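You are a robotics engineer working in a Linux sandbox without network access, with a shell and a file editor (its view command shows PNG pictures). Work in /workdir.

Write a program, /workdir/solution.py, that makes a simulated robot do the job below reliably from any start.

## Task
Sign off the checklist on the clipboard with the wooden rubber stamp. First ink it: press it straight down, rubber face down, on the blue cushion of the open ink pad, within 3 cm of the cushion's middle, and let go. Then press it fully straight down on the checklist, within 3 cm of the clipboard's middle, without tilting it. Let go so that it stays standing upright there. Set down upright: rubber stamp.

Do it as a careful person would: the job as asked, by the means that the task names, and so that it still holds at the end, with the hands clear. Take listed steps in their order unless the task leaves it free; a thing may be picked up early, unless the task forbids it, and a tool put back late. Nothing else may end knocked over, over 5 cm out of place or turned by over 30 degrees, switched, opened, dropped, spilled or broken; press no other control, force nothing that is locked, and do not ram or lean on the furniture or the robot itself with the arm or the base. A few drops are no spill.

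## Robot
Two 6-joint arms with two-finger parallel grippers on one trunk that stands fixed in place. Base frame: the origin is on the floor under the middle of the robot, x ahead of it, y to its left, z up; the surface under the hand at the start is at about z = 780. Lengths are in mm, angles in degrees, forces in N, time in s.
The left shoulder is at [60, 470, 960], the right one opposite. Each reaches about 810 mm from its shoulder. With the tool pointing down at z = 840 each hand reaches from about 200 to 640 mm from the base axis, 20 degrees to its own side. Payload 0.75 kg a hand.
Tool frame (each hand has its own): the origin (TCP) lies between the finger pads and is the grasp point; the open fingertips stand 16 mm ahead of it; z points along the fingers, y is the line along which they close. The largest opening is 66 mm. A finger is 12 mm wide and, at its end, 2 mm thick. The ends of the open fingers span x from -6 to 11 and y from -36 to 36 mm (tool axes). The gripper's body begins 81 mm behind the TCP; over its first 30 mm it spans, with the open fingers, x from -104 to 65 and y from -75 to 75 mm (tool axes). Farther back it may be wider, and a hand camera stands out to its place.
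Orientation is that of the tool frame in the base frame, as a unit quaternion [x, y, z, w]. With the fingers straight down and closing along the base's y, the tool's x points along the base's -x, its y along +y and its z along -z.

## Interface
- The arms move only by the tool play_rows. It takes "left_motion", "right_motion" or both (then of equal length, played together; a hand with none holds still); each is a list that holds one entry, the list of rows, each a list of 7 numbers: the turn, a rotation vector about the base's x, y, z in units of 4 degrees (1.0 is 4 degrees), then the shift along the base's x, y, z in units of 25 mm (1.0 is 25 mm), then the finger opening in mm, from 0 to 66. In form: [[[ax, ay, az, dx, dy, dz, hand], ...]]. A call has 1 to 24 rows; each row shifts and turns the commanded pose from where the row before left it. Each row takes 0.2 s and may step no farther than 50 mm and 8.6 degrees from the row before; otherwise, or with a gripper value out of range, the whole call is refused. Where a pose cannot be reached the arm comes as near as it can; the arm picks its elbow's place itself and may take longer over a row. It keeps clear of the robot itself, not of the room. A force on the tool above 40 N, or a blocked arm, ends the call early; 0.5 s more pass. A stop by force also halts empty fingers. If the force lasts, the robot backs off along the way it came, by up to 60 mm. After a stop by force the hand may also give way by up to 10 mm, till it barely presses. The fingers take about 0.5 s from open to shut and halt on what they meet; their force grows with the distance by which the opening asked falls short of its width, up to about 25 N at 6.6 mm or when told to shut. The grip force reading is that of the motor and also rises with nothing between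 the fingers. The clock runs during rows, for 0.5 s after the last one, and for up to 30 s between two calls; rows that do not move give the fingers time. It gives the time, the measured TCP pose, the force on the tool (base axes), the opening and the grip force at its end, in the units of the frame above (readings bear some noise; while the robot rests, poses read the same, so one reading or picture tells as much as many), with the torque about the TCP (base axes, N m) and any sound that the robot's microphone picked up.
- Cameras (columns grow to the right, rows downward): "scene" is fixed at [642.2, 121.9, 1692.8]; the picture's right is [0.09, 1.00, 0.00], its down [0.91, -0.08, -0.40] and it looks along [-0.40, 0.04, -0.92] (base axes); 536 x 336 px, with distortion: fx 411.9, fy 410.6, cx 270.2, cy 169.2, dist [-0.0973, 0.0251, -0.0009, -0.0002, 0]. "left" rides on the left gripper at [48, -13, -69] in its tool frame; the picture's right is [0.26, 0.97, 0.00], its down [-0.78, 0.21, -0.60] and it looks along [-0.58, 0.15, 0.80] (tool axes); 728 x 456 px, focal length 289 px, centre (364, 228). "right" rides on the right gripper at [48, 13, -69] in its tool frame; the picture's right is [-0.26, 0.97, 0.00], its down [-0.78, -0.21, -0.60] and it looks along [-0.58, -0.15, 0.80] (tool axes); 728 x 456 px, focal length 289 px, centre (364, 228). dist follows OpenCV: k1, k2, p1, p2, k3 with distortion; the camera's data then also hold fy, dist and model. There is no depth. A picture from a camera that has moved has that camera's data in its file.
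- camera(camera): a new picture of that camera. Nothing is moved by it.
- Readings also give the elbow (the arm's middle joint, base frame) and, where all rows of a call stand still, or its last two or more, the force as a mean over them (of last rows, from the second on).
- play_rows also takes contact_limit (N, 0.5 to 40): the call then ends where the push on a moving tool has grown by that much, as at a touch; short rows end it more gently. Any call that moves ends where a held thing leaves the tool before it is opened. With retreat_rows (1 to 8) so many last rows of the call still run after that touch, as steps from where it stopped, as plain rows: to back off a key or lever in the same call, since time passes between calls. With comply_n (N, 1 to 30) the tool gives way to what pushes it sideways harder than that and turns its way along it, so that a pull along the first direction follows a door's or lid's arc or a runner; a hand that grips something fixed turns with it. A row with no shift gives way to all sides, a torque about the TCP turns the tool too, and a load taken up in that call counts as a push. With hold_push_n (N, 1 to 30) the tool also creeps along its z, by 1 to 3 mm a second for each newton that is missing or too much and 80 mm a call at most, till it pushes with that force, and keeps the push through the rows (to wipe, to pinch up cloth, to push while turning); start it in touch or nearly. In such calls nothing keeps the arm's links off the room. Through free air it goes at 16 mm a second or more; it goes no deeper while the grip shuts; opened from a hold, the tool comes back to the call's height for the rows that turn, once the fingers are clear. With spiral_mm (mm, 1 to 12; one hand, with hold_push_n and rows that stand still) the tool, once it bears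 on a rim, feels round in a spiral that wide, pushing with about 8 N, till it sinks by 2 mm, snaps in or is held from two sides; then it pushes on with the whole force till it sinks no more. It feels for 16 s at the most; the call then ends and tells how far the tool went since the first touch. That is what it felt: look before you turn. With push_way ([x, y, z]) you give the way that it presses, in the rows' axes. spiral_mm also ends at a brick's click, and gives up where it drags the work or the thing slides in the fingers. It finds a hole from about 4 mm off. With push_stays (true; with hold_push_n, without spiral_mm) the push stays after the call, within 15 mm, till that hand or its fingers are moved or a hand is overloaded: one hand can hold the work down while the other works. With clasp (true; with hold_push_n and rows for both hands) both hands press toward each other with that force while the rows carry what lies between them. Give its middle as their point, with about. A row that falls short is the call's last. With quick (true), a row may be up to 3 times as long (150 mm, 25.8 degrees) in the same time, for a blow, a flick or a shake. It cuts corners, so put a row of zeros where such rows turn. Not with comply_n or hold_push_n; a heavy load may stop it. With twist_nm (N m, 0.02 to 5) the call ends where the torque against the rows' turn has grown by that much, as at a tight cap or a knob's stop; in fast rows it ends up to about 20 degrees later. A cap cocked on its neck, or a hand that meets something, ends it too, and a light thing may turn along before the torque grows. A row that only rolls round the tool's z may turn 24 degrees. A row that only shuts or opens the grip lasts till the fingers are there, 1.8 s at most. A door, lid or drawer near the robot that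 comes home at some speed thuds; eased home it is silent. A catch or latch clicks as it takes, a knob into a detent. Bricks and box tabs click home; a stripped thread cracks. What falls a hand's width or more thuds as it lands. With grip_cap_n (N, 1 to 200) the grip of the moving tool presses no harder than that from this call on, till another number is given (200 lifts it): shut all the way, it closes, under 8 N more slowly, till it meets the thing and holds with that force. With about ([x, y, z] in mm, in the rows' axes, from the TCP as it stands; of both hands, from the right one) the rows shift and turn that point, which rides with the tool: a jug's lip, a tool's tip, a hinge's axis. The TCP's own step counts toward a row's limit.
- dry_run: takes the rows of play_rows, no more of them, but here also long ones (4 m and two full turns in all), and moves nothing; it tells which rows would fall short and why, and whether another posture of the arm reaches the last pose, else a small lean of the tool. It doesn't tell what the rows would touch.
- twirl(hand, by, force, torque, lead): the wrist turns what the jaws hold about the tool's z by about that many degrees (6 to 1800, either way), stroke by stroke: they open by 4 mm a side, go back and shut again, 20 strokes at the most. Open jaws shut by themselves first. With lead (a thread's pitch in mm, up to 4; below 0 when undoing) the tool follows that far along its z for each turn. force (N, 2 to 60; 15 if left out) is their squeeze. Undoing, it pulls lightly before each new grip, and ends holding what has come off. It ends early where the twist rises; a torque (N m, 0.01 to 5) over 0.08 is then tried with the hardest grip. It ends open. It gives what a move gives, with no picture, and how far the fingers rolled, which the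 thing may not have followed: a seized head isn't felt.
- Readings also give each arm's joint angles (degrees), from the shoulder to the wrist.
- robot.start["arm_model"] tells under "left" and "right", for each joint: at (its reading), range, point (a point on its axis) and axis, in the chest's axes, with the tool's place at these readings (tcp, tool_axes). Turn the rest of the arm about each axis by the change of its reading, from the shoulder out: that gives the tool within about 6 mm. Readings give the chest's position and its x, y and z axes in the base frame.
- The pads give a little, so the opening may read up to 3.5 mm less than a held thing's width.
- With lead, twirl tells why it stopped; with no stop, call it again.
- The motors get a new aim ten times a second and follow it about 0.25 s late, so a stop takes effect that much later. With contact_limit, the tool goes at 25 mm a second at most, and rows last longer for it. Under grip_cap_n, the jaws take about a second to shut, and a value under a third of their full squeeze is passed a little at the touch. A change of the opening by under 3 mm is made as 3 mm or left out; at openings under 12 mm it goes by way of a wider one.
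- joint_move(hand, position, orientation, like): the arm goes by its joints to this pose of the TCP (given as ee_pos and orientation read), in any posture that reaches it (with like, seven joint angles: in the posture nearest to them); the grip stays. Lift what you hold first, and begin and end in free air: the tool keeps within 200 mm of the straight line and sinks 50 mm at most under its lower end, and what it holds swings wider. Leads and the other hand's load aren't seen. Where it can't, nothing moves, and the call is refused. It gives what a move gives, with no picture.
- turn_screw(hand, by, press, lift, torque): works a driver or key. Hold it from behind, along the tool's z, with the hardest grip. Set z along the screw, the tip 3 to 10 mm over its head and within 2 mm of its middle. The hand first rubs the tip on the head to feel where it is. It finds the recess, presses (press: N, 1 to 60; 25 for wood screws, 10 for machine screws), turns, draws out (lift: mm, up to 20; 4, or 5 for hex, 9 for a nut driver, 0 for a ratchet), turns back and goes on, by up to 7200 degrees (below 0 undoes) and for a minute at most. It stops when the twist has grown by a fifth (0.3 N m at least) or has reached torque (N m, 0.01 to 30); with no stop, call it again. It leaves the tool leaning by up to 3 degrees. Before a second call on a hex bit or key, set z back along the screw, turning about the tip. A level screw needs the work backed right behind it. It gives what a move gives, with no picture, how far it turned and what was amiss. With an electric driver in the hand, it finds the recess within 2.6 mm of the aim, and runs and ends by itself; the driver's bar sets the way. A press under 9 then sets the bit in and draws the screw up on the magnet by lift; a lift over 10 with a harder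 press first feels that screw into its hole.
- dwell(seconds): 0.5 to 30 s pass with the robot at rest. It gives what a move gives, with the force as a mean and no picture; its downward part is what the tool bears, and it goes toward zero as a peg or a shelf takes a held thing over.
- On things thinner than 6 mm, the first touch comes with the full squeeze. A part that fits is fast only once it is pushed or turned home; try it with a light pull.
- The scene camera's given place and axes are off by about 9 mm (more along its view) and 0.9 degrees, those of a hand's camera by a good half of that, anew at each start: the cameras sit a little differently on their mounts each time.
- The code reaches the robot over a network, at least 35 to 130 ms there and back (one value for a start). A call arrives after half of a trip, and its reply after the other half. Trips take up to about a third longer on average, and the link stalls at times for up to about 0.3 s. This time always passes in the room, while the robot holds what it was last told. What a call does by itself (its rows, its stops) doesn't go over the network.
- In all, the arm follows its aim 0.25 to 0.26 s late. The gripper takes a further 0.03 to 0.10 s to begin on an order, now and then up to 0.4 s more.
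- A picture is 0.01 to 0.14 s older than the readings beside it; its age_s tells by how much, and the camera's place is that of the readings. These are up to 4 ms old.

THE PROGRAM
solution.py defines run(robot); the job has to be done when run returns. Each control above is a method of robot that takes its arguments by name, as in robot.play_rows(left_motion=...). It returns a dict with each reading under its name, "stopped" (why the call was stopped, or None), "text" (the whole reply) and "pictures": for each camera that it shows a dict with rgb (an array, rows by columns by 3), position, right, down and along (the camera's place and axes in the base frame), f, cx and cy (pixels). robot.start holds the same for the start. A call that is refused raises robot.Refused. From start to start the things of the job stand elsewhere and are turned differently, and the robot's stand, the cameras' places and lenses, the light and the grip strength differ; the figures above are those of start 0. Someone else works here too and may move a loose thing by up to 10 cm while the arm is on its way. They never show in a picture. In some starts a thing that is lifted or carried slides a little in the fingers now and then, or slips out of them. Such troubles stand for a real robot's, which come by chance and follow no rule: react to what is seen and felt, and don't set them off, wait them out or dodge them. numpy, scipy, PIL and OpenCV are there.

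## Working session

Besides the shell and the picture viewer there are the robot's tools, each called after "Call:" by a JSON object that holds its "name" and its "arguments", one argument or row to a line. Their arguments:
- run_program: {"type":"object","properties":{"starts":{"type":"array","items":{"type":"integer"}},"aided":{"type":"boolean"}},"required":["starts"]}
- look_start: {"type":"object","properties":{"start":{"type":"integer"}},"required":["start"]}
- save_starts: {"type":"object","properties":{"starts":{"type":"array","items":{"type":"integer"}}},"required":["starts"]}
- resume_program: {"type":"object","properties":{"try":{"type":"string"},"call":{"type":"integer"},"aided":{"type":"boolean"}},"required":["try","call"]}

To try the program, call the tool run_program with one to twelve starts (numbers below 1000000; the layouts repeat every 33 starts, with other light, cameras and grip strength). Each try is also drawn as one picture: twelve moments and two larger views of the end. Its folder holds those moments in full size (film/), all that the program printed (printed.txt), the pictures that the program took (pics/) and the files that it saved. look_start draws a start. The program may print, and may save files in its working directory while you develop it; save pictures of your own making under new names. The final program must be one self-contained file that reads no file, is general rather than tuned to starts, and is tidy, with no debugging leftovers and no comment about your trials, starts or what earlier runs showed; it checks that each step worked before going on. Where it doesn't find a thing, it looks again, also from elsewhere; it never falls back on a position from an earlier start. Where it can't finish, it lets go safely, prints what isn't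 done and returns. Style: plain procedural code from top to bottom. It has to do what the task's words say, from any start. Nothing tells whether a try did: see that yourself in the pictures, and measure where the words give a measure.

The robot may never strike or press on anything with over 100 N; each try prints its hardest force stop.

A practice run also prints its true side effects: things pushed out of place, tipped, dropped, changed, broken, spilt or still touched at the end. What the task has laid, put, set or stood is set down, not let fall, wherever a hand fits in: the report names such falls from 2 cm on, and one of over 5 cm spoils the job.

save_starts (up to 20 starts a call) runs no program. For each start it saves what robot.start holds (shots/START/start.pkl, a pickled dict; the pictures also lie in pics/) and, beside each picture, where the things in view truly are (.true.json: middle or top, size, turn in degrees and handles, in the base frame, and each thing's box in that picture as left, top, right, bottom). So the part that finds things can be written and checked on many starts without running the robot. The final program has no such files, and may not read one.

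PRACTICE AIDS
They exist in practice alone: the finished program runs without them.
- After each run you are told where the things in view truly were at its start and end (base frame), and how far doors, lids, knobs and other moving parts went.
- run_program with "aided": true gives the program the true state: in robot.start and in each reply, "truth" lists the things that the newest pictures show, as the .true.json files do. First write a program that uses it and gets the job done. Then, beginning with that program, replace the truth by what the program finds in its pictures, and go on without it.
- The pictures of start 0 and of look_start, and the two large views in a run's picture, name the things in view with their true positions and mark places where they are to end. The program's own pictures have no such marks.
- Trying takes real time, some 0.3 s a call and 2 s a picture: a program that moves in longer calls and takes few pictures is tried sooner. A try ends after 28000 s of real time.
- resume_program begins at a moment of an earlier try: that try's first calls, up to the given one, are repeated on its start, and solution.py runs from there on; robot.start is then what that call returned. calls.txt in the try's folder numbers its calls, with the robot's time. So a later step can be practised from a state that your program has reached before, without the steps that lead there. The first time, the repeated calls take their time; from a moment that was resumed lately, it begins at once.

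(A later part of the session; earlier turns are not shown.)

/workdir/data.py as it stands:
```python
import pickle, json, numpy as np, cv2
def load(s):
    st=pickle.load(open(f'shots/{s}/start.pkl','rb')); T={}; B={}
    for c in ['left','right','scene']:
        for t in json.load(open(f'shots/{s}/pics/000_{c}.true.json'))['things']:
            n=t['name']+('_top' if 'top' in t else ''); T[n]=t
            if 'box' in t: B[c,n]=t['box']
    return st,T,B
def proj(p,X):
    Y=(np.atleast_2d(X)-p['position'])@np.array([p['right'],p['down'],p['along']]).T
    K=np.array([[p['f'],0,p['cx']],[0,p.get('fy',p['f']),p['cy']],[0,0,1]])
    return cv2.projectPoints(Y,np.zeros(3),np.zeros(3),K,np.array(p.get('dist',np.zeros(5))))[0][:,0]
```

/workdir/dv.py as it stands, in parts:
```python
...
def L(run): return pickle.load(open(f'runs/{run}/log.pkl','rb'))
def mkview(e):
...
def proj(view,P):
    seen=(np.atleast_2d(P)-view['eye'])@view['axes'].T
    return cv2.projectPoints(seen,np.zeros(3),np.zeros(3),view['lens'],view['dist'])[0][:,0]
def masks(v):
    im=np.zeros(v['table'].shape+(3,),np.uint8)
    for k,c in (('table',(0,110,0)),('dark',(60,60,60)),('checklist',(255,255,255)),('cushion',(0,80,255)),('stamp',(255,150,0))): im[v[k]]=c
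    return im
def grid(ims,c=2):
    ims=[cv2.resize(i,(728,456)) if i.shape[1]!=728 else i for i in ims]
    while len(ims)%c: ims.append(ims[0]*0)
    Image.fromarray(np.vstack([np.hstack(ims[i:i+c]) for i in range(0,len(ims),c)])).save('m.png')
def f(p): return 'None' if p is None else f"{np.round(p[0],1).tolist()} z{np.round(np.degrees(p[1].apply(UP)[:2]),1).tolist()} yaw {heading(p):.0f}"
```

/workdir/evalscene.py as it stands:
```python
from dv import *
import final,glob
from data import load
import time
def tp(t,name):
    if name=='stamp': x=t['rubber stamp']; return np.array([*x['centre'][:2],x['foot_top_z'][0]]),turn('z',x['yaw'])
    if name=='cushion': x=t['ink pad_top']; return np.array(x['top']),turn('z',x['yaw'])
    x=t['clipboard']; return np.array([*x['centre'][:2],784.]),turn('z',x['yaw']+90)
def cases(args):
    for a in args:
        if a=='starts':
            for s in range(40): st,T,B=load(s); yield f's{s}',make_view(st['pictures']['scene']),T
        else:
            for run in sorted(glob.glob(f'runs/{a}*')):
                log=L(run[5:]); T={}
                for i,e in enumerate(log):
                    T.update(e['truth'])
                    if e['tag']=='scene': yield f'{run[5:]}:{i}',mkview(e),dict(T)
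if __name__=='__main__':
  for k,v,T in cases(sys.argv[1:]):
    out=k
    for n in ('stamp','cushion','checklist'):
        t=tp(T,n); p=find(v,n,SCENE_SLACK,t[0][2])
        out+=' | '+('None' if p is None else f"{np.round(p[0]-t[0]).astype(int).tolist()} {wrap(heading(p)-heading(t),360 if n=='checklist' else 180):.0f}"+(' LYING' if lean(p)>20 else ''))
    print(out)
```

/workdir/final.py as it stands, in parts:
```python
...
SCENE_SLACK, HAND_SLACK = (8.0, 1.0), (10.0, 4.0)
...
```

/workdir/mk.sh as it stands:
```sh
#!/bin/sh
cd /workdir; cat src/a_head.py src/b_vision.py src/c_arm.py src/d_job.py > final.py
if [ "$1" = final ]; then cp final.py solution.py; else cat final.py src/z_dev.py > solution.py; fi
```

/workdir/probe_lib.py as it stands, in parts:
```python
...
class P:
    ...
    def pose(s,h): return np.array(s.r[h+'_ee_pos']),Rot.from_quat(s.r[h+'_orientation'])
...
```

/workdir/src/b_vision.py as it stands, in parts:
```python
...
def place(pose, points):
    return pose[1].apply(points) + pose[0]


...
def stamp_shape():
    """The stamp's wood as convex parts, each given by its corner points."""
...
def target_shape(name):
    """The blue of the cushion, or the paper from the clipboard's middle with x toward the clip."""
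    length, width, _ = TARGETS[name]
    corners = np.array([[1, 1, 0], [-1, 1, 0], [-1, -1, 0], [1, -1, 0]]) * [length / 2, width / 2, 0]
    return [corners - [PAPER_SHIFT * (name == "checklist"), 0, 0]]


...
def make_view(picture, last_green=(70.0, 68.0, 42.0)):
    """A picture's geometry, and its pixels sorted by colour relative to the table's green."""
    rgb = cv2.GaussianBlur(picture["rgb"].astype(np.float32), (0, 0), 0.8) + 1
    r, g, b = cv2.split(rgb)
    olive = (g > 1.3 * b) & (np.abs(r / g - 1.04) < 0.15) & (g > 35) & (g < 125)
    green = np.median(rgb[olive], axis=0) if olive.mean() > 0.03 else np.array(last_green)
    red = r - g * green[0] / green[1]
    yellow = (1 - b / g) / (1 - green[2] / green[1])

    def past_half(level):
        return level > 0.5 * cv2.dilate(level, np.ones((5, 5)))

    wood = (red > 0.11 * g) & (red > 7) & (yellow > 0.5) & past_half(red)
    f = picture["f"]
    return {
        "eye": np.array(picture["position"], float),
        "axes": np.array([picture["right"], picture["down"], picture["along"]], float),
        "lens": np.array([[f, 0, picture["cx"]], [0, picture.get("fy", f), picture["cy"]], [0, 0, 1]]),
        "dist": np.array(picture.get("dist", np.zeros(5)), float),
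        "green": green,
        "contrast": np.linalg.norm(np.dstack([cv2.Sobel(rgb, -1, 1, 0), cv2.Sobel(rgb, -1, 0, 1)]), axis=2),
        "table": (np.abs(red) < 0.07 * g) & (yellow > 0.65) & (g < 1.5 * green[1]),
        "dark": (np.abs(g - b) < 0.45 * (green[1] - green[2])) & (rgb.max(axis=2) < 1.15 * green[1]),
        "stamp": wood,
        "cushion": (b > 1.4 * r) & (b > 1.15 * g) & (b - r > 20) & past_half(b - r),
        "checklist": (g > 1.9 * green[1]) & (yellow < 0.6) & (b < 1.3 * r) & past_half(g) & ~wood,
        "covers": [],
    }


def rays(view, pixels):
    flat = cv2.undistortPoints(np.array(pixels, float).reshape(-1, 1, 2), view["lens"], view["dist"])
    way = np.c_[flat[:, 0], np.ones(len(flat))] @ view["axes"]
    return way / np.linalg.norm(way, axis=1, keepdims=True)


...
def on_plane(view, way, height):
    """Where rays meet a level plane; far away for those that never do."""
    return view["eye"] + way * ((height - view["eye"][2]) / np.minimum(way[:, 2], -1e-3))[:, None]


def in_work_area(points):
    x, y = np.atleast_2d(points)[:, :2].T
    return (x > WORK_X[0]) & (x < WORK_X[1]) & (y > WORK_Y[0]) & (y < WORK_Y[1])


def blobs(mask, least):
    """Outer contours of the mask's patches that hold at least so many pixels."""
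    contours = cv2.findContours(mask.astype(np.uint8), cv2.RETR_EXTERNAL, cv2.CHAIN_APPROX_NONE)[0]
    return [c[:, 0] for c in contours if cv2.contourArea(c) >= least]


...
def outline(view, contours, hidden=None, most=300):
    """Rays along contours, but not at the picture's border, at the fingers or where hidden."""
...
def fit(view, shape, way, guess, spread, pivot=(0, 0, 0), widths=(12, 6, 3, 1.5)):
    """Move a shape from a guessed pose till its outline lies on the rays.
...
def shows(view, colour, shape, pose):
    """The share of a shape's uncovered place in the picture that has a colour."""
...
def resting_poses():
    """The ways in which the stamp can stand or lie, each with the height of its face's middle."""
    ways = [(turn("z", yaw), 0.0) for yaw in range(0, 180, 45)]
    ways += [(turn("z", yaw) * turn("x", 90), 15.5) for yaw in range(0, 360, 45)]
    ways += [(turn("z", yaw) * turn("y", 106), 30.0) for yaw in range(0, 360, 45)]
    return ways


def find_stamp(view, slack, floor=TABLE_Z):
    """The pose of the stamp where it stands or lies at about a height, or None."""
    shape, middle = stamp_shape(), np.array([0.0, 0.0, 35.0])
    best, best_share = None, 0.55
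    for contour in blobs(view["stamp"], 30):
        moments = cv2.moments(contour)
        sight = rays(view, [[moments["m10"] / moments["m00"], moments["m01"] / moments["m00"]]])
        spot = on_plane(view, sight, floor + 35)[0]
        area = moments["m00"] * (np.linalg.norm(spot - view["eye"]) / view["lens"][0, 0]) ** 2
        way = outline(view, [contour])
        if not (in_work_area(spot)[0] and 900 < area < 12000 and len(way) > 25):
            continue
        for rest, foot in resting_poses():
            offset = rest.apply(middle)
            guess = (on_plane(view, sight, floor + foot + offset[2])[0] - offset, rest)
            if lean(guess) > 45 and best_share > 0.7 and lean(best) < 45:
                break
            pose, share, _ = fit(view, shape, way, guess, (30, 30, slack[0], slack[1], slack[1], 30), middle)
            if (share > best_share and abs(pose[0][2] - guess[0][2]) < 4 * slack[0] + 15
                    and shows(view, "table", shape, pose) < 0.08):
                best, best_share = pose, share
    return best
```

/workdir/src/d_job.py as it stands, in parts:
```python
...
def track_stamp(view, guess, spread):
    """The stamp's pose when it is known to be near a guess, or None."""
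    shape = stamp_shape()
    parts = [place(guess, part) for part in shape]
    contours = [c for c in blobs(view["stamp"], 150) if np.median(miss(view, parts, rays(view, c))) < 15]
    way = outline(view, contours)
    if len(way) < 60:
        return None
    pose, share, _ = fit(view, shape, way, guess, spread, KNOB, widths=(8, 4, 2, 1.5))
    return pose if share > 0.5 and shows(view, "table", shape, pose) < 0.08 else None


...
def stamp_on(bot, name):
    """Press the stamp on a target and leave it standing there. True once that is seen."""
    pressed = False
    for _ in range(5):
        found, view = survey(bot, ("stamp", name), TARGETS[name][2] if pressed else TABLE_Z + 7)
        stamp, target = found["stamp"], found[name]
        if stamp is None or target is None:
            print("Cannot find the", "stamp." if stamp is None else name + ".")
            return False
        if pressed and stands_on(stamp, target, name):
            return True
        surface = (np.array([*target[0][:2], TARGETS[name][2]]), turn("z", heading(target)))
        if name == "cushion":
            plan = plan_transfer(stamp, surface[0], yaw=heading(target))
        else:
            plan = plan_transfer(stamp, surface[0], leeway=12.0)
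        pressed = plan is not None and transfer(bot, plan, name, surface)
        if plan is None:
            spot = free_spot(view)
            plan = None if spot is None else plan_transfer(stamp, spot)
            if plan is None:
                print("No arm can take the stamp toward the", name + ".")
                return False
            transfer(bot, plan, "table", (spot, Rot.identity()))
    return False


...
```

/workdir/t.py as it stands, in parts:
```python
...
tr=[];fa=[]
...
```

```bash
cd /workdir && python - <<'E'
s=open('src/b_vision.py').read()
s=s.replace('''        "stamp": wood,
''','''        "stamp": wood,
        "lit wood": wood & (r > 1.25 * green[0]),
''')
s=s.replace('''        way = outline(view, [contour])
        if not (in_work_area(spot)[0] and 900 < area < 12000 and len(way) > 25):
            continue
''','''        left, top, wide, high = cv2.boundingRect(contour)
        lit = view["lit wood"][top:top + high, left:left + wide].sum() / moments["m00"]
        way = outline(view, [contour])
        if not (in_work_area(spot)[0] and 900 < area < 12000 and lit > 0.2 and len(way) > 25):
            continue
''')
s=s.replace('''            if (share > best_share and abs(pose[0][2] - guess[0][2]) < 4 * slack[0] + 15
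                    and shows(view, "table", shape, pose) < 0.08):''','''            if (share > best_share and abs(pose[0][2] - guess[0][2]) < 4 * slack[0]
                    and shows(view, "stamp", shape, pose) > 0.75):''')
open('src/b_vision.py','w').write(s)
s=open('src/d_job.py').read()
s=s.replace('''share > 0.5 and shows(view, "table", shape, pose) < 0.08''','''share > 0.4 and shows(view, "stamp", shape, pose) > 0.7''')
s=s.replace("for _ in range(5):\n        found","for _ in range(4):\n        found")
open('src/d_job.py','w').write(s)
E
./mk.sh
```

```text
(no output)
```

Call:
{"name": "run_program", "arguments": {
  "starts": [6,0,2,1,4,12],
  "aided": true
}}

```text
start 6: the program ran to its end; ended at 102 s after 93 calls; force stops 0; side effects: none; picture: runs/010_start6/film.png
truly, at the start (base frame, mm): rubber stamp middle [436.0, -122.0, 819.0], turned -90.0 degrees; ink pad top [367.0, -327.0, 794.0], turned -101.0 degrees; clipboard middle [399.0, 110.0, 789.0], turned -178.0 degrees; ink pad middle [403.0, -334.0, 788.0], turned -101.0 degrees
truly, at the end (base frame, mm): rubber stamp middle [404.0, 106.0, 823.0], turned -138.0 degrees; ink pad top [367.0, -327.0, 794.0], turned -101.0 degrees; clipboard middle [399.0, 110.0, 789.0], turned -178.0 degrees; ink pad middle [403.0, -334.0, 788.0], turned -101.0 degrees
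Done: the stamp was inked and stands on the checklist.

start 0: the program ran to its end; ended at 120 s after 109 calls; force stops 0; side effects: none; picture: runs/010_start0/film.png
truly, at the start (base frame, mm): rubber stamp middle [501.0, 71.0, 819.0], turned -90.0 degrees; ink pad top [403.0, -83.0, 794.0], turned 157.0 degrees; clipboard middle [367.0, 343.0, 789.0], turned 3.0 degrees; ink pad middle [389.0, -116.0, 788.0], turned 157.0 degrees
truly, at the end (base frame, mm): rubber stamp middle [356.0, 358.0, 823.0], turned -43.0 degrees; ink pad top [403.0, -83.0, 794.0], turned 157.0 degrees; clipboard middle [367.0, 343.0, 789.0], turned 3.0 degrees
Done: the stamp was inked and stands on the checklist.

start 2: the program ran to its end; ended at 115 s after 100 calls; force stops 0; side effects: none; picture: runs/010_start2/film.png
truly, at the start (base frame, mm): rubber stamp middle [490.0, -159.0, 819.0], turned -90.0 degrees; ink pad top [358.0, -370.0, 794.0], turned -69.0 degrees; clipboard middle [426.0, 159.0, 789.0], turned 177.0 degrees; ink pad middle [392.0, -357.0, 788.0], turned -69.0 degrees; shirt back panel middle [690.0, -41.0, 783.0], its own corners [[594.0, 248.0, 783.0], [600.0, -324.0, 782.0], [638.0, -306.0, 784.0], [711.0, 120.0, 785.0]], 57% lying open
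truly, at the end (base frame, mm): rubber stamp middle [421.0, 151.0, 823.0], turned -105.0 degrees; ink pad top [358.0, -370.0, 794.0], turned -69.0 degrees; clipboard middle [426.0, 159.0, 789.0], turned 177.0 degrees; ink pad middle [392.0, -357.0, 788.0], turned -69.0 degrees
Done: the stamp was inked and stands on the checklist.

start 1: the program ran to its end; ended at 311 s after 244 calls; force stops 0; side effects: none; picture: runs/010_start1/film.png
truly, at the start (base frame, mm): rubber stamp middle [362.0, -103.0, 819.0], turned -90.0 degrees; ink pad top [551.0, -341.0, 794.0], turned 145.0 degrees; clipboard middle [472.0, 175.0, 789.0], turned 4.0 degrees; ink pad middle [530.0, -371.0, 788.0], turned 145.0 degrees; shirt back panel middle [740.0, -91.0, 783.0], its own corners [[644.0, 198.0, 783.0], [650.0, -374.0, 782.0], [688.0, -356.0, 784.0], [761.0, 70.0, 785.0]], 57% lying open
truly, at the end (base frame, mm): rubber stamp middle [393.0, -61.0, 819.0], turned 148.0 degrees; ink pad top [551.0, -341.0, 794.0], turned 145.0 degrees; clipboard middle [472.0, 175.0, 789.0], turned 4.0 degrees
truly, parts that move: iron heat dial turns from 0 (shut) to 240 (open) degrees: 180 at the start, 180 to 180 on the way, 180 at the end; steam button slides from 0 (shut) to 4 (open) mm: -0 at the start, -0 to -0 on the way, -0 at the end
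Not done: the stamp is inked, but does not stand pressed on the checklist.

start 4: the program ran to its end; ended at 85 s after 52 calls; force stops 0; side effects: none; picture: runs/010_start4/film.png
truly, at the start (base frame, mm): rubber stamp middle [518.0, -72.0, 819.0], turned -90.0 degrees; ink pad top [364.0, -161.0, 794.0], turned -6.0 degrees; clipboard middle [430.0, 150.0, 789.0], turned 0.0 degrees; ink pad middle [368.0, -125.0, 788.0], turned -6.0 degrees; shirt back panel middle [690.0, -141.0, 783.0], its own corners [[594.0, 148.0, 783.0], [600.0, -425.0, 782.0], [638.0, -406.0, 784.0], [711.0, 20.0, 785.0]], 57% lying open
truly, at the end (base frame, mm): rubber stamp middle [518.0, -72.0, 819.0], turned -90.0 degrees; ink pad top [364.0, -161.0, 794.0], turned -6.0 degrees; clipboard middle [430.0, 150.0, 789.0], turned 0.0 degrees
Not done: the stamp is not inked, and the checklist is not stamped.

start 12: the program ran to its end; ended at 177 s after 154 calls; force stops 0; side effects: none; picture: runs/010_start12/film.png
truly, at the start (base frame, mm): rubber stamp middle [311.0, -194.0, 819.0], turned -90.0 degrees; ink pad top [486.0, -488.0, 794.0], turned 93.0 degrees; clipboard middle [377.0, 42.0, 789.0], turned -11.0 degrees; ink pad middle [450.0, -490.0, 788.0], turned 93.0 degrees; shirt back panel middle [640.0, -141.0, 783.0], its own corners [[544.0, 148.0, 783.0], [550.0, -425.0, 782.0], [588.0, -406.0, 784.0], [661.0, 20.0, 785.0]], 57% lying open
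truly, at the end (base frame, mm): rubber stamp middle [376.0, 67.0, 823.0], turned -58.0 degrees; ink pad top [486.0, -488.0, 794.0], turned 93.0 degrees; clipboard middle [377.0, 42.0, 789.0], turned -11.0 degrees; ink pad middle [450.0, -490.0, 788.0], turned 93.0 degrees
truly, parts that move: iron heat dial turns from 0 (shut) to 240 (open) degrees: 180 at the start, 180 to 180 on the way, 180 at the end; steam button slides from 0 (shut) to 4 (open) mm: -0 at the start, -0 to -0 on the way, -0 at the end
Done: the stamp was inked and stands on the checklist.
```

```bash
cd /workdir && cat > tr.sh <<'E'
#!/bin/sh
# compact trace: tr.sh run from to
awk -v a=${2:-0} -v b=${3:-9999} '$1>=a && $1<=b' runs/$1/trace.txt | sed -e 's/true stamp //; s/np.float64//; s/\.0,/,/g; s/\.0\]/]/g; s/, /,/g; s/knob in tool/k/; s/_stamp/S/; s/_target//; s/checklist/paper/; s/  */ /g' | awk '/PIC/{printf "%s%s", (NR>1?"\n":""), $0; next} {$1=""; printf " |%s", $0} END{print ""}'
E
chmod +x tr.sh; ./tr.sh 010_start4 0 45; echo; ./tr.sh 010_start0 55; echo; ./tr.sh 010_start12 50; echo; ./tr.sh 010_start1 50 190
```

```text
 7.1 PIC 0 scene [518,-72,819] yaw -90.0 tilt 0 | findS [516.9,-64.1,785.8] z[-0.1,0] yaw 90 | find cushion [364.6,-153.5,788.6] z[-0.1,-0.3] yaw 174 | plan_transfer right tilt 25 cost 39 grip [517.7,-63.7,850.7] z[21.1,11.9] yaw -150 end yaw 174
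 11.4 PIC 1 right [518,-72,819] yaw -90.0 tilt 0 | mount_error None
 14.0 PIC 2 right [518,-72,819] yaw -90.0 tilt 0 | mount_error [-1.8 1.4 0.5]
 14.0 PIC 3 right [518,-72,819] yaw -90.0 tilt 0 | find cushion [373.8,-156.2,795.4] z[-1.1,0.6] yaw -1
 17.5 PIC 4 right [518,-72,819] yaw -90.0 tilt 0 | findS None | set_fingers 66.0 -> 65.9 at [464,-94.2,924.5] | transfer cushion False
 28.0 PIC 5 scene [518,-72,819] yaw -90.0 tilt 0 | findS [516.8,-64.1,785.9] z[-0,-0] yaw 89 | find cushion [364.6,-153.5,788.7] z[-0.1,-0.3] yaw 174 | plan_transfer right tilt 25 cost 39 grip [517.7,-63.7,850.7] z[21.2,11.7] yaw -151 end yaw 174
 33.0 PIC 6 right [518,-72,819] yaw -90.0 tilt 0 | find cushion [368.4,-161.5,792.9] z[-1.8,1] yaw -0
 36.8 PIC 7 right [518,-72,819] yaw -90.0 tilt 0 | findS None | set_fingers 66.0 -> 65.9 at [463.1,-91.9,922.7] | transfer cushion False

 | transfer cushion True
 64.9 PIC 11 scene [399,-81,833] yaw -33.0 tilt 0 | findS [392.6,-95.5,791] z[0.1,0.4] yaw -32 | find cushion [395.6,-98.7,786.7] z[-0.2,-0.2] yaw 157 | stands_on True
 64.9 PIC 12 scene [399,-81,833] yaw -33.0 tilt 0 | findS [390.9,-97.1,784.9] z[0.1,0.4] yaw -32 | find paper [356.2,328.3,776.1] z[-0.3,0.3] yaw 94 | plan_transfer left tilt 35 cost 60 grip [391,-97.6,850.8] z[7.3,-32] yaw 103 end yaw -45
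 68.7 PIC 13 left [399,-81,833] yaw -33.0 tilt 0 | find paper [364.7,341.1,793] z[-1.2,2.8] yaw -89
 73.0 PIC 14 left [399,-81,833] yaw -33.0 tilt 0 | findS [400.1,-80.6,792.6] z[-1.4,-1.4] yaw -35
 75.5 PIC 15 left [399,-81,833] yaw -33.0 tilt 0 | trackS [400,-80.8,792.5] z[-1.2,-1.4] yaw -35 k [0.4,0.5,46.3] [-33.6,-1.5]
 77.2 PIC 16 left [399,-81,833] yaw -33.0 tilt 0 | trackS [399.7,-81.5,792.8] z[-1.3,-1.4] yaw -36 k [0.1,0.3,2.2] [-33.4,-1.7] | set_fingers 0.0 -> 28.4 at [399.4,-83.7,856.2]
 78.6 PIC 17 left [400,-81,833] yaw -33.0 tilt 0 | trackS [400.9,-82,792.7] z[-1.8,-1.8] yaw -35 k [0.5,0.1,2.5] [-33.8,-2.1]
 89.5 PIC 18 left [364,346,869] yaw -43.0 tilt 5 | trackS [363,345.9,827.5] z[-1.4,1.6] yaw -46 k [0.5,0.4,2.4] [-34.4,-1.9] | track paper [355.9,373.4,794.9] z[0.2,2.3] yaw -92 share 0.51
 91.7 PIC 19 left [357,376,855] yaw -46.0 tilt 6 | trackS [354.2,376,813.1] z[0.4,2] yaw -48 k [0.4,0.3,2.4] [-34.6,-2.1] | track paper [369.8,353.1,780.3] z[0.7,2.4] yaw -92 share 0.77
 93.7 PIC 20 left [373,355,841] yaw -46.0 tilt 6 | trackS [370.5,354.6,799.6] z[0.7,2.2] yaw -49 k [0.3,0.3,2.4] [-34.6,-2] | track paper [368.9,340.1,779.9] z[-0.5,0.2] yaw -90 share 0.77
 95.7 PIC 21 left [371,340,842] yaw -43.0 tilt 4 | trackS [369.4,340.9,800.1] z[-0.8,0.1] yaw -46 k [0.3,0.3,2.4] [-34.6,-2] | track paper [367.5,333.2,781] z[-1,-1.3] yaw -88 share 0.83
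 96.7 PIC 22 left [367,333,842] yaw -42.0 tilt 2 | trackS [365.8,334.5,800.9] z[-0.9,-1.1] yaw -45 k [0.3,0.3,2.3] [-34.6,-2] | track paper [355.6,358.3,791.8] z[-0.8,-0.5] yaw -90 share 0.52
 98.7 PIC 23 left [355,359,854] yaw -43.0 tilt 3 | trackS [354.3,360.2,812.7] z[-1.2,-0.4] yaw -46 k [0.3,0.3,2.2] [-34.6,-2] | track paper [354.7,360,791.9] z[-0.8,-0.5] yaw -89 share 0.63 | line_up 20.774282879284673 | pressed: force [-6.6,-0.7,21]
 109.8 PIC 24 left [357,357,823] yaw -43.0 tilt 0 | trackS [356,360.1,781.3] z[-1.1,-3.4] yaw -46 k [0.2,0.3,2] [-37.1,-1.7] | press_down ((20.774282879284673),12.0) True at [354.4,357.2,844.2] | set_fingers 66.0 -> 66.0 at [354.3,357.2,844.2] | transfer paper True
 119.8 PIC 25 scene [356,358,823] yaw -43.0 tilt 0 | findS [348.5,340.2,783.5] z[0.2,0.3] yaw -42 | find paper [356.2,328.3,776.2] z[-0.3,0.3] yaw 94 | stands_on True

 53.0 PIC 11 scene [485,-489,833] yaw -83.0 tilt 0 | findS [479.8,-498,793.6] z[-0.1,0] yaw 102 | find cushion [478.1,-495.3,793.8] z[-0,-0] yaw 92 | stands_on True
 53.0 PIC 12 scene [485,-489,833] yaw -83.0 tilt 0 | findS [481.6,-501.2,786.7] z[-0,0.1] yaw 102 | find paper [372.9,28.6,775] z[0.2,0] yaw 79 | plan_transfer right tilt 15 cost 24 grip [482.7,-500.2,850.4] z[11,9.9] yaw -138 end yaw 120
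 59.9 PIC 13 right [485,-489,833] yaw -83.0 tilt 0 | find paper [365.1,51.4,784.4] z[0.2,-1.8] yaw 78
 64.6 PIC 14 right [485,-489,833] yaw -83.0 tilt 0 | findS [492.6,-483.9,797.9] z[-1.5,-2.8] yaw 91
 67.5 PIC 15 right [485,-489,833] yaw -83.0 tilt 0 | trackS [489.2,-484.3,795.5] z[-1.3,-3.1] yaw 94 k [5.5,3,48.5] [-11.8,-1.8]
 70.0 PIC 16 right [485,-489,833] yaw -83.0 tilt 0 | trackS [488.9,-487.8,795.5] z[-2.3,-3] yaw 94 k [3.6,-2.8,0.6] [-11.3,-0.5]
 75.9 PIC 17 right [485,-489,833] yaw -83.0 tilt 0 | trackS [489.2,-487.9,795.6] z[-2.4,-3] yaw 94 k [0.1,-1.5,1] [-11,-0.3] | set_fingers 0.0 -> 28.3 at [487.3,-489.6,857.7]
 77.5 PIC 18 right [485,-488,833] yaw -83.0 tilt 0 | trackS [488.8,-486.5,796.2] z[-2.6,-3.2] yaw 95 k [0.4,-0.1,0.9] [-10.8,-0.4]
 88.2 PIC 19 right [367,47,855] yaw -60.0 tilt 2 | trackS [365.6,49.6,819.3] z[-0.4,-2.3] yaw 120 k [0.8,-0.2,1.1] [-10.1,-0.2] | track paper None | line_up None | pressed: force [7.6,-0.2,13.3]
 106.6 PIC 20 right [482,-483,833] yaw -83.0 tilt 0 | trackS [484.7,-482.6,805.4] z[-10.6,-4.6] yaw 95 k [6.6,5.8,-9.6] [-4.6,4.3] | press_down (38,3.0) True at [485.1,-485.5,857.4] | set_fingers 66.0 -> 66.0 at [482.2,-485.7,856.1] | transfer paper False
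 115.2 PIC 21 scene [482,-483,833] yaw -83.0 tilt 0 | findS [478.9,-495.4,786.6] z[-0,0] yaw 96 | find paper [372.9,28.6,775] z[0.2,0] yaw 79 | plan_transfer right tilt 15 cost 24 grip [480,-494.6,850.4] z[12,8.7] yaw -144 end yaw 120
 121.0 PIC 22 right [482,-483,833] yaw -83.0 tilt 0 | find paper [365.2,51.5,785] z[1,-1.8] yaw 78
 125.7 PIC 23 right [482,-483,833] yaw -83.0 tilt 0 | findS [489.1,-478.2,797.8] z[-1.6,-2.8] yaw 92
 128.7 PIC 24 right [482,-483,833] yaw -83.0 tilt 0 | trackS [486.1,-479,795.4] z[-1.4,-3.1] yaw 95 k [4.2,0.9,48.5] [-12,-1.7]
 131.1 PIC 25 right [482,-483,833] yaw -83.0 tilt 0 | trackS [485.3,-482.4,795.3] z[-2.4,-3.1] yaw 95 k [5.6,-2.6,1.3] [-11.4,-1.2]
 137.2 PIC 26 right [482,-483,833] yaw -83.0 tilt 0 | trackS [486.4,-482.3,795.6] z[-2.7,-3.2] yaw 94 k [1.3,-2.4,0.4] [-11.1,-0.7] | set_fingers 0.0 -> 28.1 at [485.2,-483.2,857.6]
 138.9 PIC 27 right [482,-482,833] yaw -83.0 tilt 0 | trackS [486,-480.8,795.9] z[-3.2,-3.1] yaw 95 k [1.8,0.3,0.6] [-10.8,-0.6]
 148.8 PIC 28 right [368,48,856] yaw -60.0 tilt 2 | trackS [365.8,50,819.4] z[1.4,-1.6] yaw 119 k [1.3,-0.2,1.1] [-11.2,-0.9] | track paper [374,68.5,786.9] z[1.2,-0.6] yaw 79 share 0.55
 150.0 PIC 29 right [376,66,844] yaw -59.0 tilt 3 | trackS [373.7,68.4,808] z[1.7,-0.9] yaw 121 k [1.3,-0.2,1.2] [-11.2,-0.8] | track paper [374.2,69.9,786.5] z[1.2,-0.4] yaw 80 share 0.45 | line_up 21.50727323669331 | pressed: force [7.5,12,17.8]
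 160.5 PIC 30 right [377,67,823] yaw -58.0 tilt 2 | trackS [374.4,70.7,787] z[2.5,-3.1] yaw 121 k [1.7,-0.1,0.4] [-9.9,-2.8] | press_down ((21.50727323669331),12.0) True at [378.5,69.5,848.7] | set_fingers 66.0 -> 65.8 at [377.1,67.8,841.9] | transfer paper True
 176.8 PIC 31 scene [376,67,823] yaw -58.0 tilt 0 | findS [370.2,51.7,783.4] z[-0,-0] yaw 120 | find paper [372.9,28.6,774.9] z[0.2,0] yaw 79 | stands_on True

 54.0 PIC 11 scene [551,-341,833] yaw -37.0 tilt 0 | findS [555.8,-343.2,793.5] z[0.1,0.1] yaw 143 | find cushion [555,-339,796.7] z[-0.1,0.2] yaw 144 | stands_on True
 54.0 PIC 12 scene [551,-341,833] yaw -37.0 tilt 0 | findS [555.3,-346.4,786.5] z[0.2,0.1] yaw 143 | find paper [472.2,175.4,787.9] z[-0,0] yaw 95 | plan_transfer None | free_spot [395. -60. 780.] | plan_transfer right tilt 0 cost 4 grip [557.3,-346.7,850] z[0,-0] yaw 173 end yaw 150
 59.1 PIC 13 right [551,-341,833] yaw -37.0 tilt 0 | findS [551.1,-348.1,793.2] z[0.5,2.7] yaw -35
 62.0 PIC 14 right [551,-341,833] yaw -37.0 tilt 0 | trackS [551,-347,792.3] z[0.5,2.8] yaw -35 k [2.8,0.7,44.1] [0.1,3.2]
 64.5 PIC 15 right [551,-341,833] yaw -37.0 tilt 0 | trackS [551.3,-344.5,792.5] z[0.7,2.7] yaw -34 k [1.3,3.4,2.1] [-0.8,2.6]
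 67.2 PIC 16 right [551,-341,833] yaw -37.0 tilt 0 | trackS [551.6,-344.7,792.6] z[0.8,2.7] yaw -34 k [2,-1.1,1.1] [-0.4,2.7] | set_fingers 0.0 -> 27.8 at [554.6,-340.4,854.7]
 69.1 PIC 17 right [551,-340,833] yaw -38.0 tilt 1 | trackS [551.4,-343.6,792.8] z[1.1,3.1] yaw -35 k [1.8,-0.4,0.9] [-0.5,3.6]
 86.1 PIC 18 right [386,-53,849] yaw 147.0 tilt 2 | trackS [391.6,-53.9,809] z[0.1,-0.1] yaw 150 k [2,-0.4,0.7] [-0.5,3.7]
 87.2 PIC 19 right [386,-55,841] yaw 147.0 tilt 2 | trackS [391.4,-55.5,801.3] z[-0.2,-0.3] yaw 150 k [2,-0.4,0.7] [-0.5,3.7] | line_up 21.342407238257238 | pressed: force [6.1,10.2,13.3]
 99.3 PIC 20 right [386,-52,820] yaw 147.0 tilt 1 | trackS [391.7,-54,779.8] z[-1.1,1.1] yaw 150 k [1.6,-0.3,0.6] [-1.3,1.8] | press_down ((21.342407238257238),3.0) True at [386.8,-55,840.8] | set_fingers 66.0 -> 65.8 at [385.8,-56.8,839.7] | transfer table True
 114.7 PIC 21 scene [385,-53,819] yaw 147.0 tilt 0 | findS [388,-53.9,786.7] z[-0,0.1] yaw 144 | find paper [472.2,175.4,788.1] z[0,0] yaw 95 | plan_transfer left tilt 25 cost 33 grip [388.4,-54.8,850.7] z[10,-22.1] yaw 114 end yaw 135
 119.1 PIC 22 left [385,-53,819] yaw 147.0 tilt 0 | mount_error [-2. 0.2 -1.2]
 119.1 PIC 23 left [385,-53,819] yaw 147.0 tilt 0 | find paper [483.8,201.2,786] z[3.5,3.1] yaw 90
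 122.6 PIC 24 left [385,-53,819] yaw 147.0 tilt 0 | findS [384.3,-47.9,774.8] z[-1.3,-2.5] yaw -36
 125.4 PIC 25 left [385,-53,819] yaw 147.0 tilt 0 | trackS [383.9,-50.4,775.9] z[-1.3,-2.9] yaw -36 k [-2.4,0.7,44.9] [-25.8,-2.2]
 127.9 PIC 26 left [385,-53,819] yaw 147.0 tilt 0 | trackS [383.9,-52.8,775.6] z[-1.3,-3] yaw -36 k [0.5,-0.5,3.2] [-26.2,-2.6] | set_fingers 0.0 -> 29.0 at [383.7,-57.1,839.8]
 129.5 PIC 27 left [386,-54,819] yaw 148.0 tilt 0 | trackS [384.9,-54,775.7] z[-1.6,-3] yaw -36 k [0.6,0.1,3.5] [-26.3,-2.9]
 146.3 PIC 28 left [485,204,856] yaw -44.0 tilt 6 | trackS [486.9,207.3,818.3] z[2.4,-0.6] yaw 134 k [0.3,0.3,4] [-23.7,-0.9] | track paper None | line_up None | pressed: force [-2.8,2.6,9.6]
 172.3 PIC 29 left [387,-57,820] yaw 146.0 tilt 2 | trackS [385.6,-57.1,776.2] z[-0.3,-1.2] yaw -37 k [1.3,0,2.4] [-25.5,-1] | press_down (38,3.0) True at [386.3,-59.3,839.3] | set_fingers 66.0 -> 65.5 at [386.2,-58,838.7] | transfer paper False
 185.4 PIC 30 scene [387,-58,819] yaw 146.0 tilt 0 | findS [389.1,-58.7,786.4] z[0.1,0.1] yaw -36 | find paper [472.2,175.4,788] z[-0,0] yaw 95 | plan_transfer left tilt 25 cost 35 grip [389.5,-59.5,850.7] z[10,-22] yaw 114 end yaw -45
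 189.7 PIC 31 left [387,-58,819] yaw 146.0 tilt 0 | find paper [484,201.5,786.1] z[3.8,3.2] yaw 90
```

```bash
cd /workdir && cat >> dv.py <<'E'
def draw(e,*things):
    v=mkview(e); im=e['pic']['rgb'].copy()
    for n,col in (('checklist',(255,0,0)),('stamp',(0,255,0))):
        for c in blobs(v[n],200): im[c[:,1],c[:,0]]=col
    for shape,pose in things:
        if pose is None: continue
        for part in shape:
            P=place(pose,part)
            if len(part)==4:
                P=np.vstack([np.linspace(P[i],P[(i+1)%4],60) for i in range(4)]); P=P[(P-v['eye'])@v['axes'][2]>20]
                for u in proj(v,P): cv2.circle(im,tuple(np.clip(u,-999,1999).astype(int).tolist()),1,(0,255,255),-1)
            else: cv2.polylines(im,[cv2.convexHull(proj(v,P).astype(np.int32))],True,(0,255,255),1)
    return im
E
python - <<'E'
from evalscene import *
ims=[]
for run,i in (('010_start4',4),('010_start0',13),('010_start0',18),('010_start12',19),('010_start1',23),('010_start1',28)):
    log=L(run); T={}
    for e in log[:i+1]: T.update(e['truth'])
    ims.append(draw(log[i],(target_shape('checklist'),tp(T,'checklist'))))
grid(ims)
E
```

```text
(no output)
```

View /workdir/m.png

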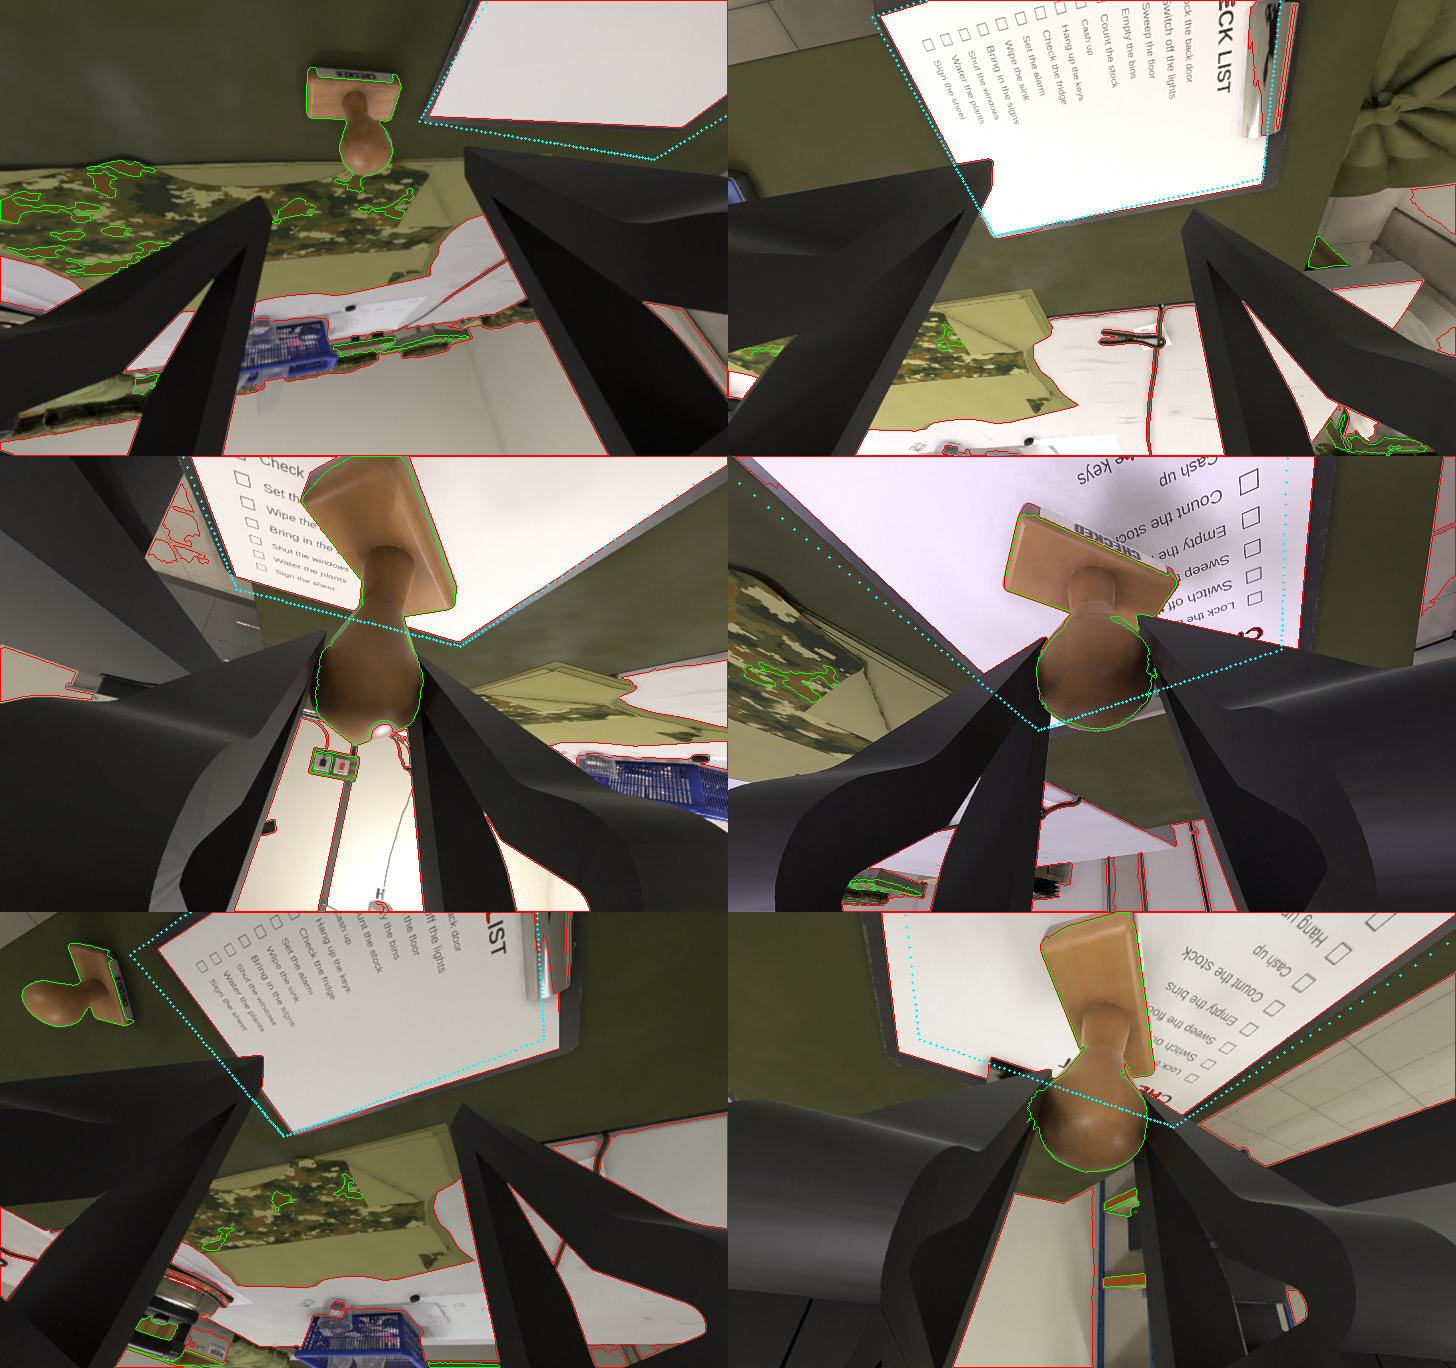

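```bash
cd /workdir && python - <<'E'
from evalscene import *
log=L('010_start4'); e=log[4]; view=mkview(e); t=tp(e['truth'],'stamp'); floor=787; slack=HAND_SLACK
shape, middle = stamp_shape(), np.array([0.0, 0.0, 35.0])
for contour in blobs(view["stamp"], 1500):
    moments = cv2.moments(contour)
    sight = rays(view, [[moments["m10"] / moments["m00"], moments["m01"] / moments["m00"]]])
    spot = on_plane(view, sight, floor + 35)[0]
    area = moments["m00"] * (np.linalg.norm(spot - view["eye"]) / view["lens"][0, 0]) ** 2
    way = outline(view, [contour]); print(spot,area,len(way))
    if np.linalg.norm(spot-t[0])>80: continue
    for rest, foot in resting_poses()[:4]:
        offset = rest.apply(middle)
        guess = (on_plane(view, sight, floor + foot + offset[2])[0] - offset, rest)
        pose, share, _ = fit(view, shape, way, guess, (30, 30, slack[0], slack[1], slack[1], 30), middle)
        print(f(guess),f(pose),share,shows(view,'stamp',shape,pose))
    best=fit(view, shape, way, t, (30, 30, slack[0], slack[1], slack[1], 30), middle); print(f(best[0]),best[1])
im=draw(e,(shape,best[0])); grid([im[40:200,230:485],masks(view)[40:200,230:485]])
E
```

```text
[512.61978768 -70.60510585 822.        ] 2800.981129527965 216
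[512.6, -70.6, 787.0] z[0.0, 0.0] yaw 0 [487.2, -76.9, 813.9] z[3.3, -2.2] yaw -56 0.19444444444444445 0.8866666666666667
[512.6, -70.6, 787.0] z[0.0, 0.0] yaw 45 [506.0, -70.0, 800.4] z[2.1, -2.4] yaw 93 0.2777777777777778 0.9511111111111111
[512.6, -70.6, 787.0] z[0.0, 0.0] yaw 90 [506.1, -69.9, 800.1] z[2.4, -2.3] yaw 93 0.2777777777777778 0.9511111111111111
[512.6, -70.6, 787.0] z[0.0, 0.0] yaw 135 [506.0, -69.9, 800.1] z[2.2, -2.3] yaw 94 0.2638888888888889 0.9511111111111111
[507.1, -69.9, 798.5] z[3.1, -1.7] yaw -87 0.2824074074074074
```

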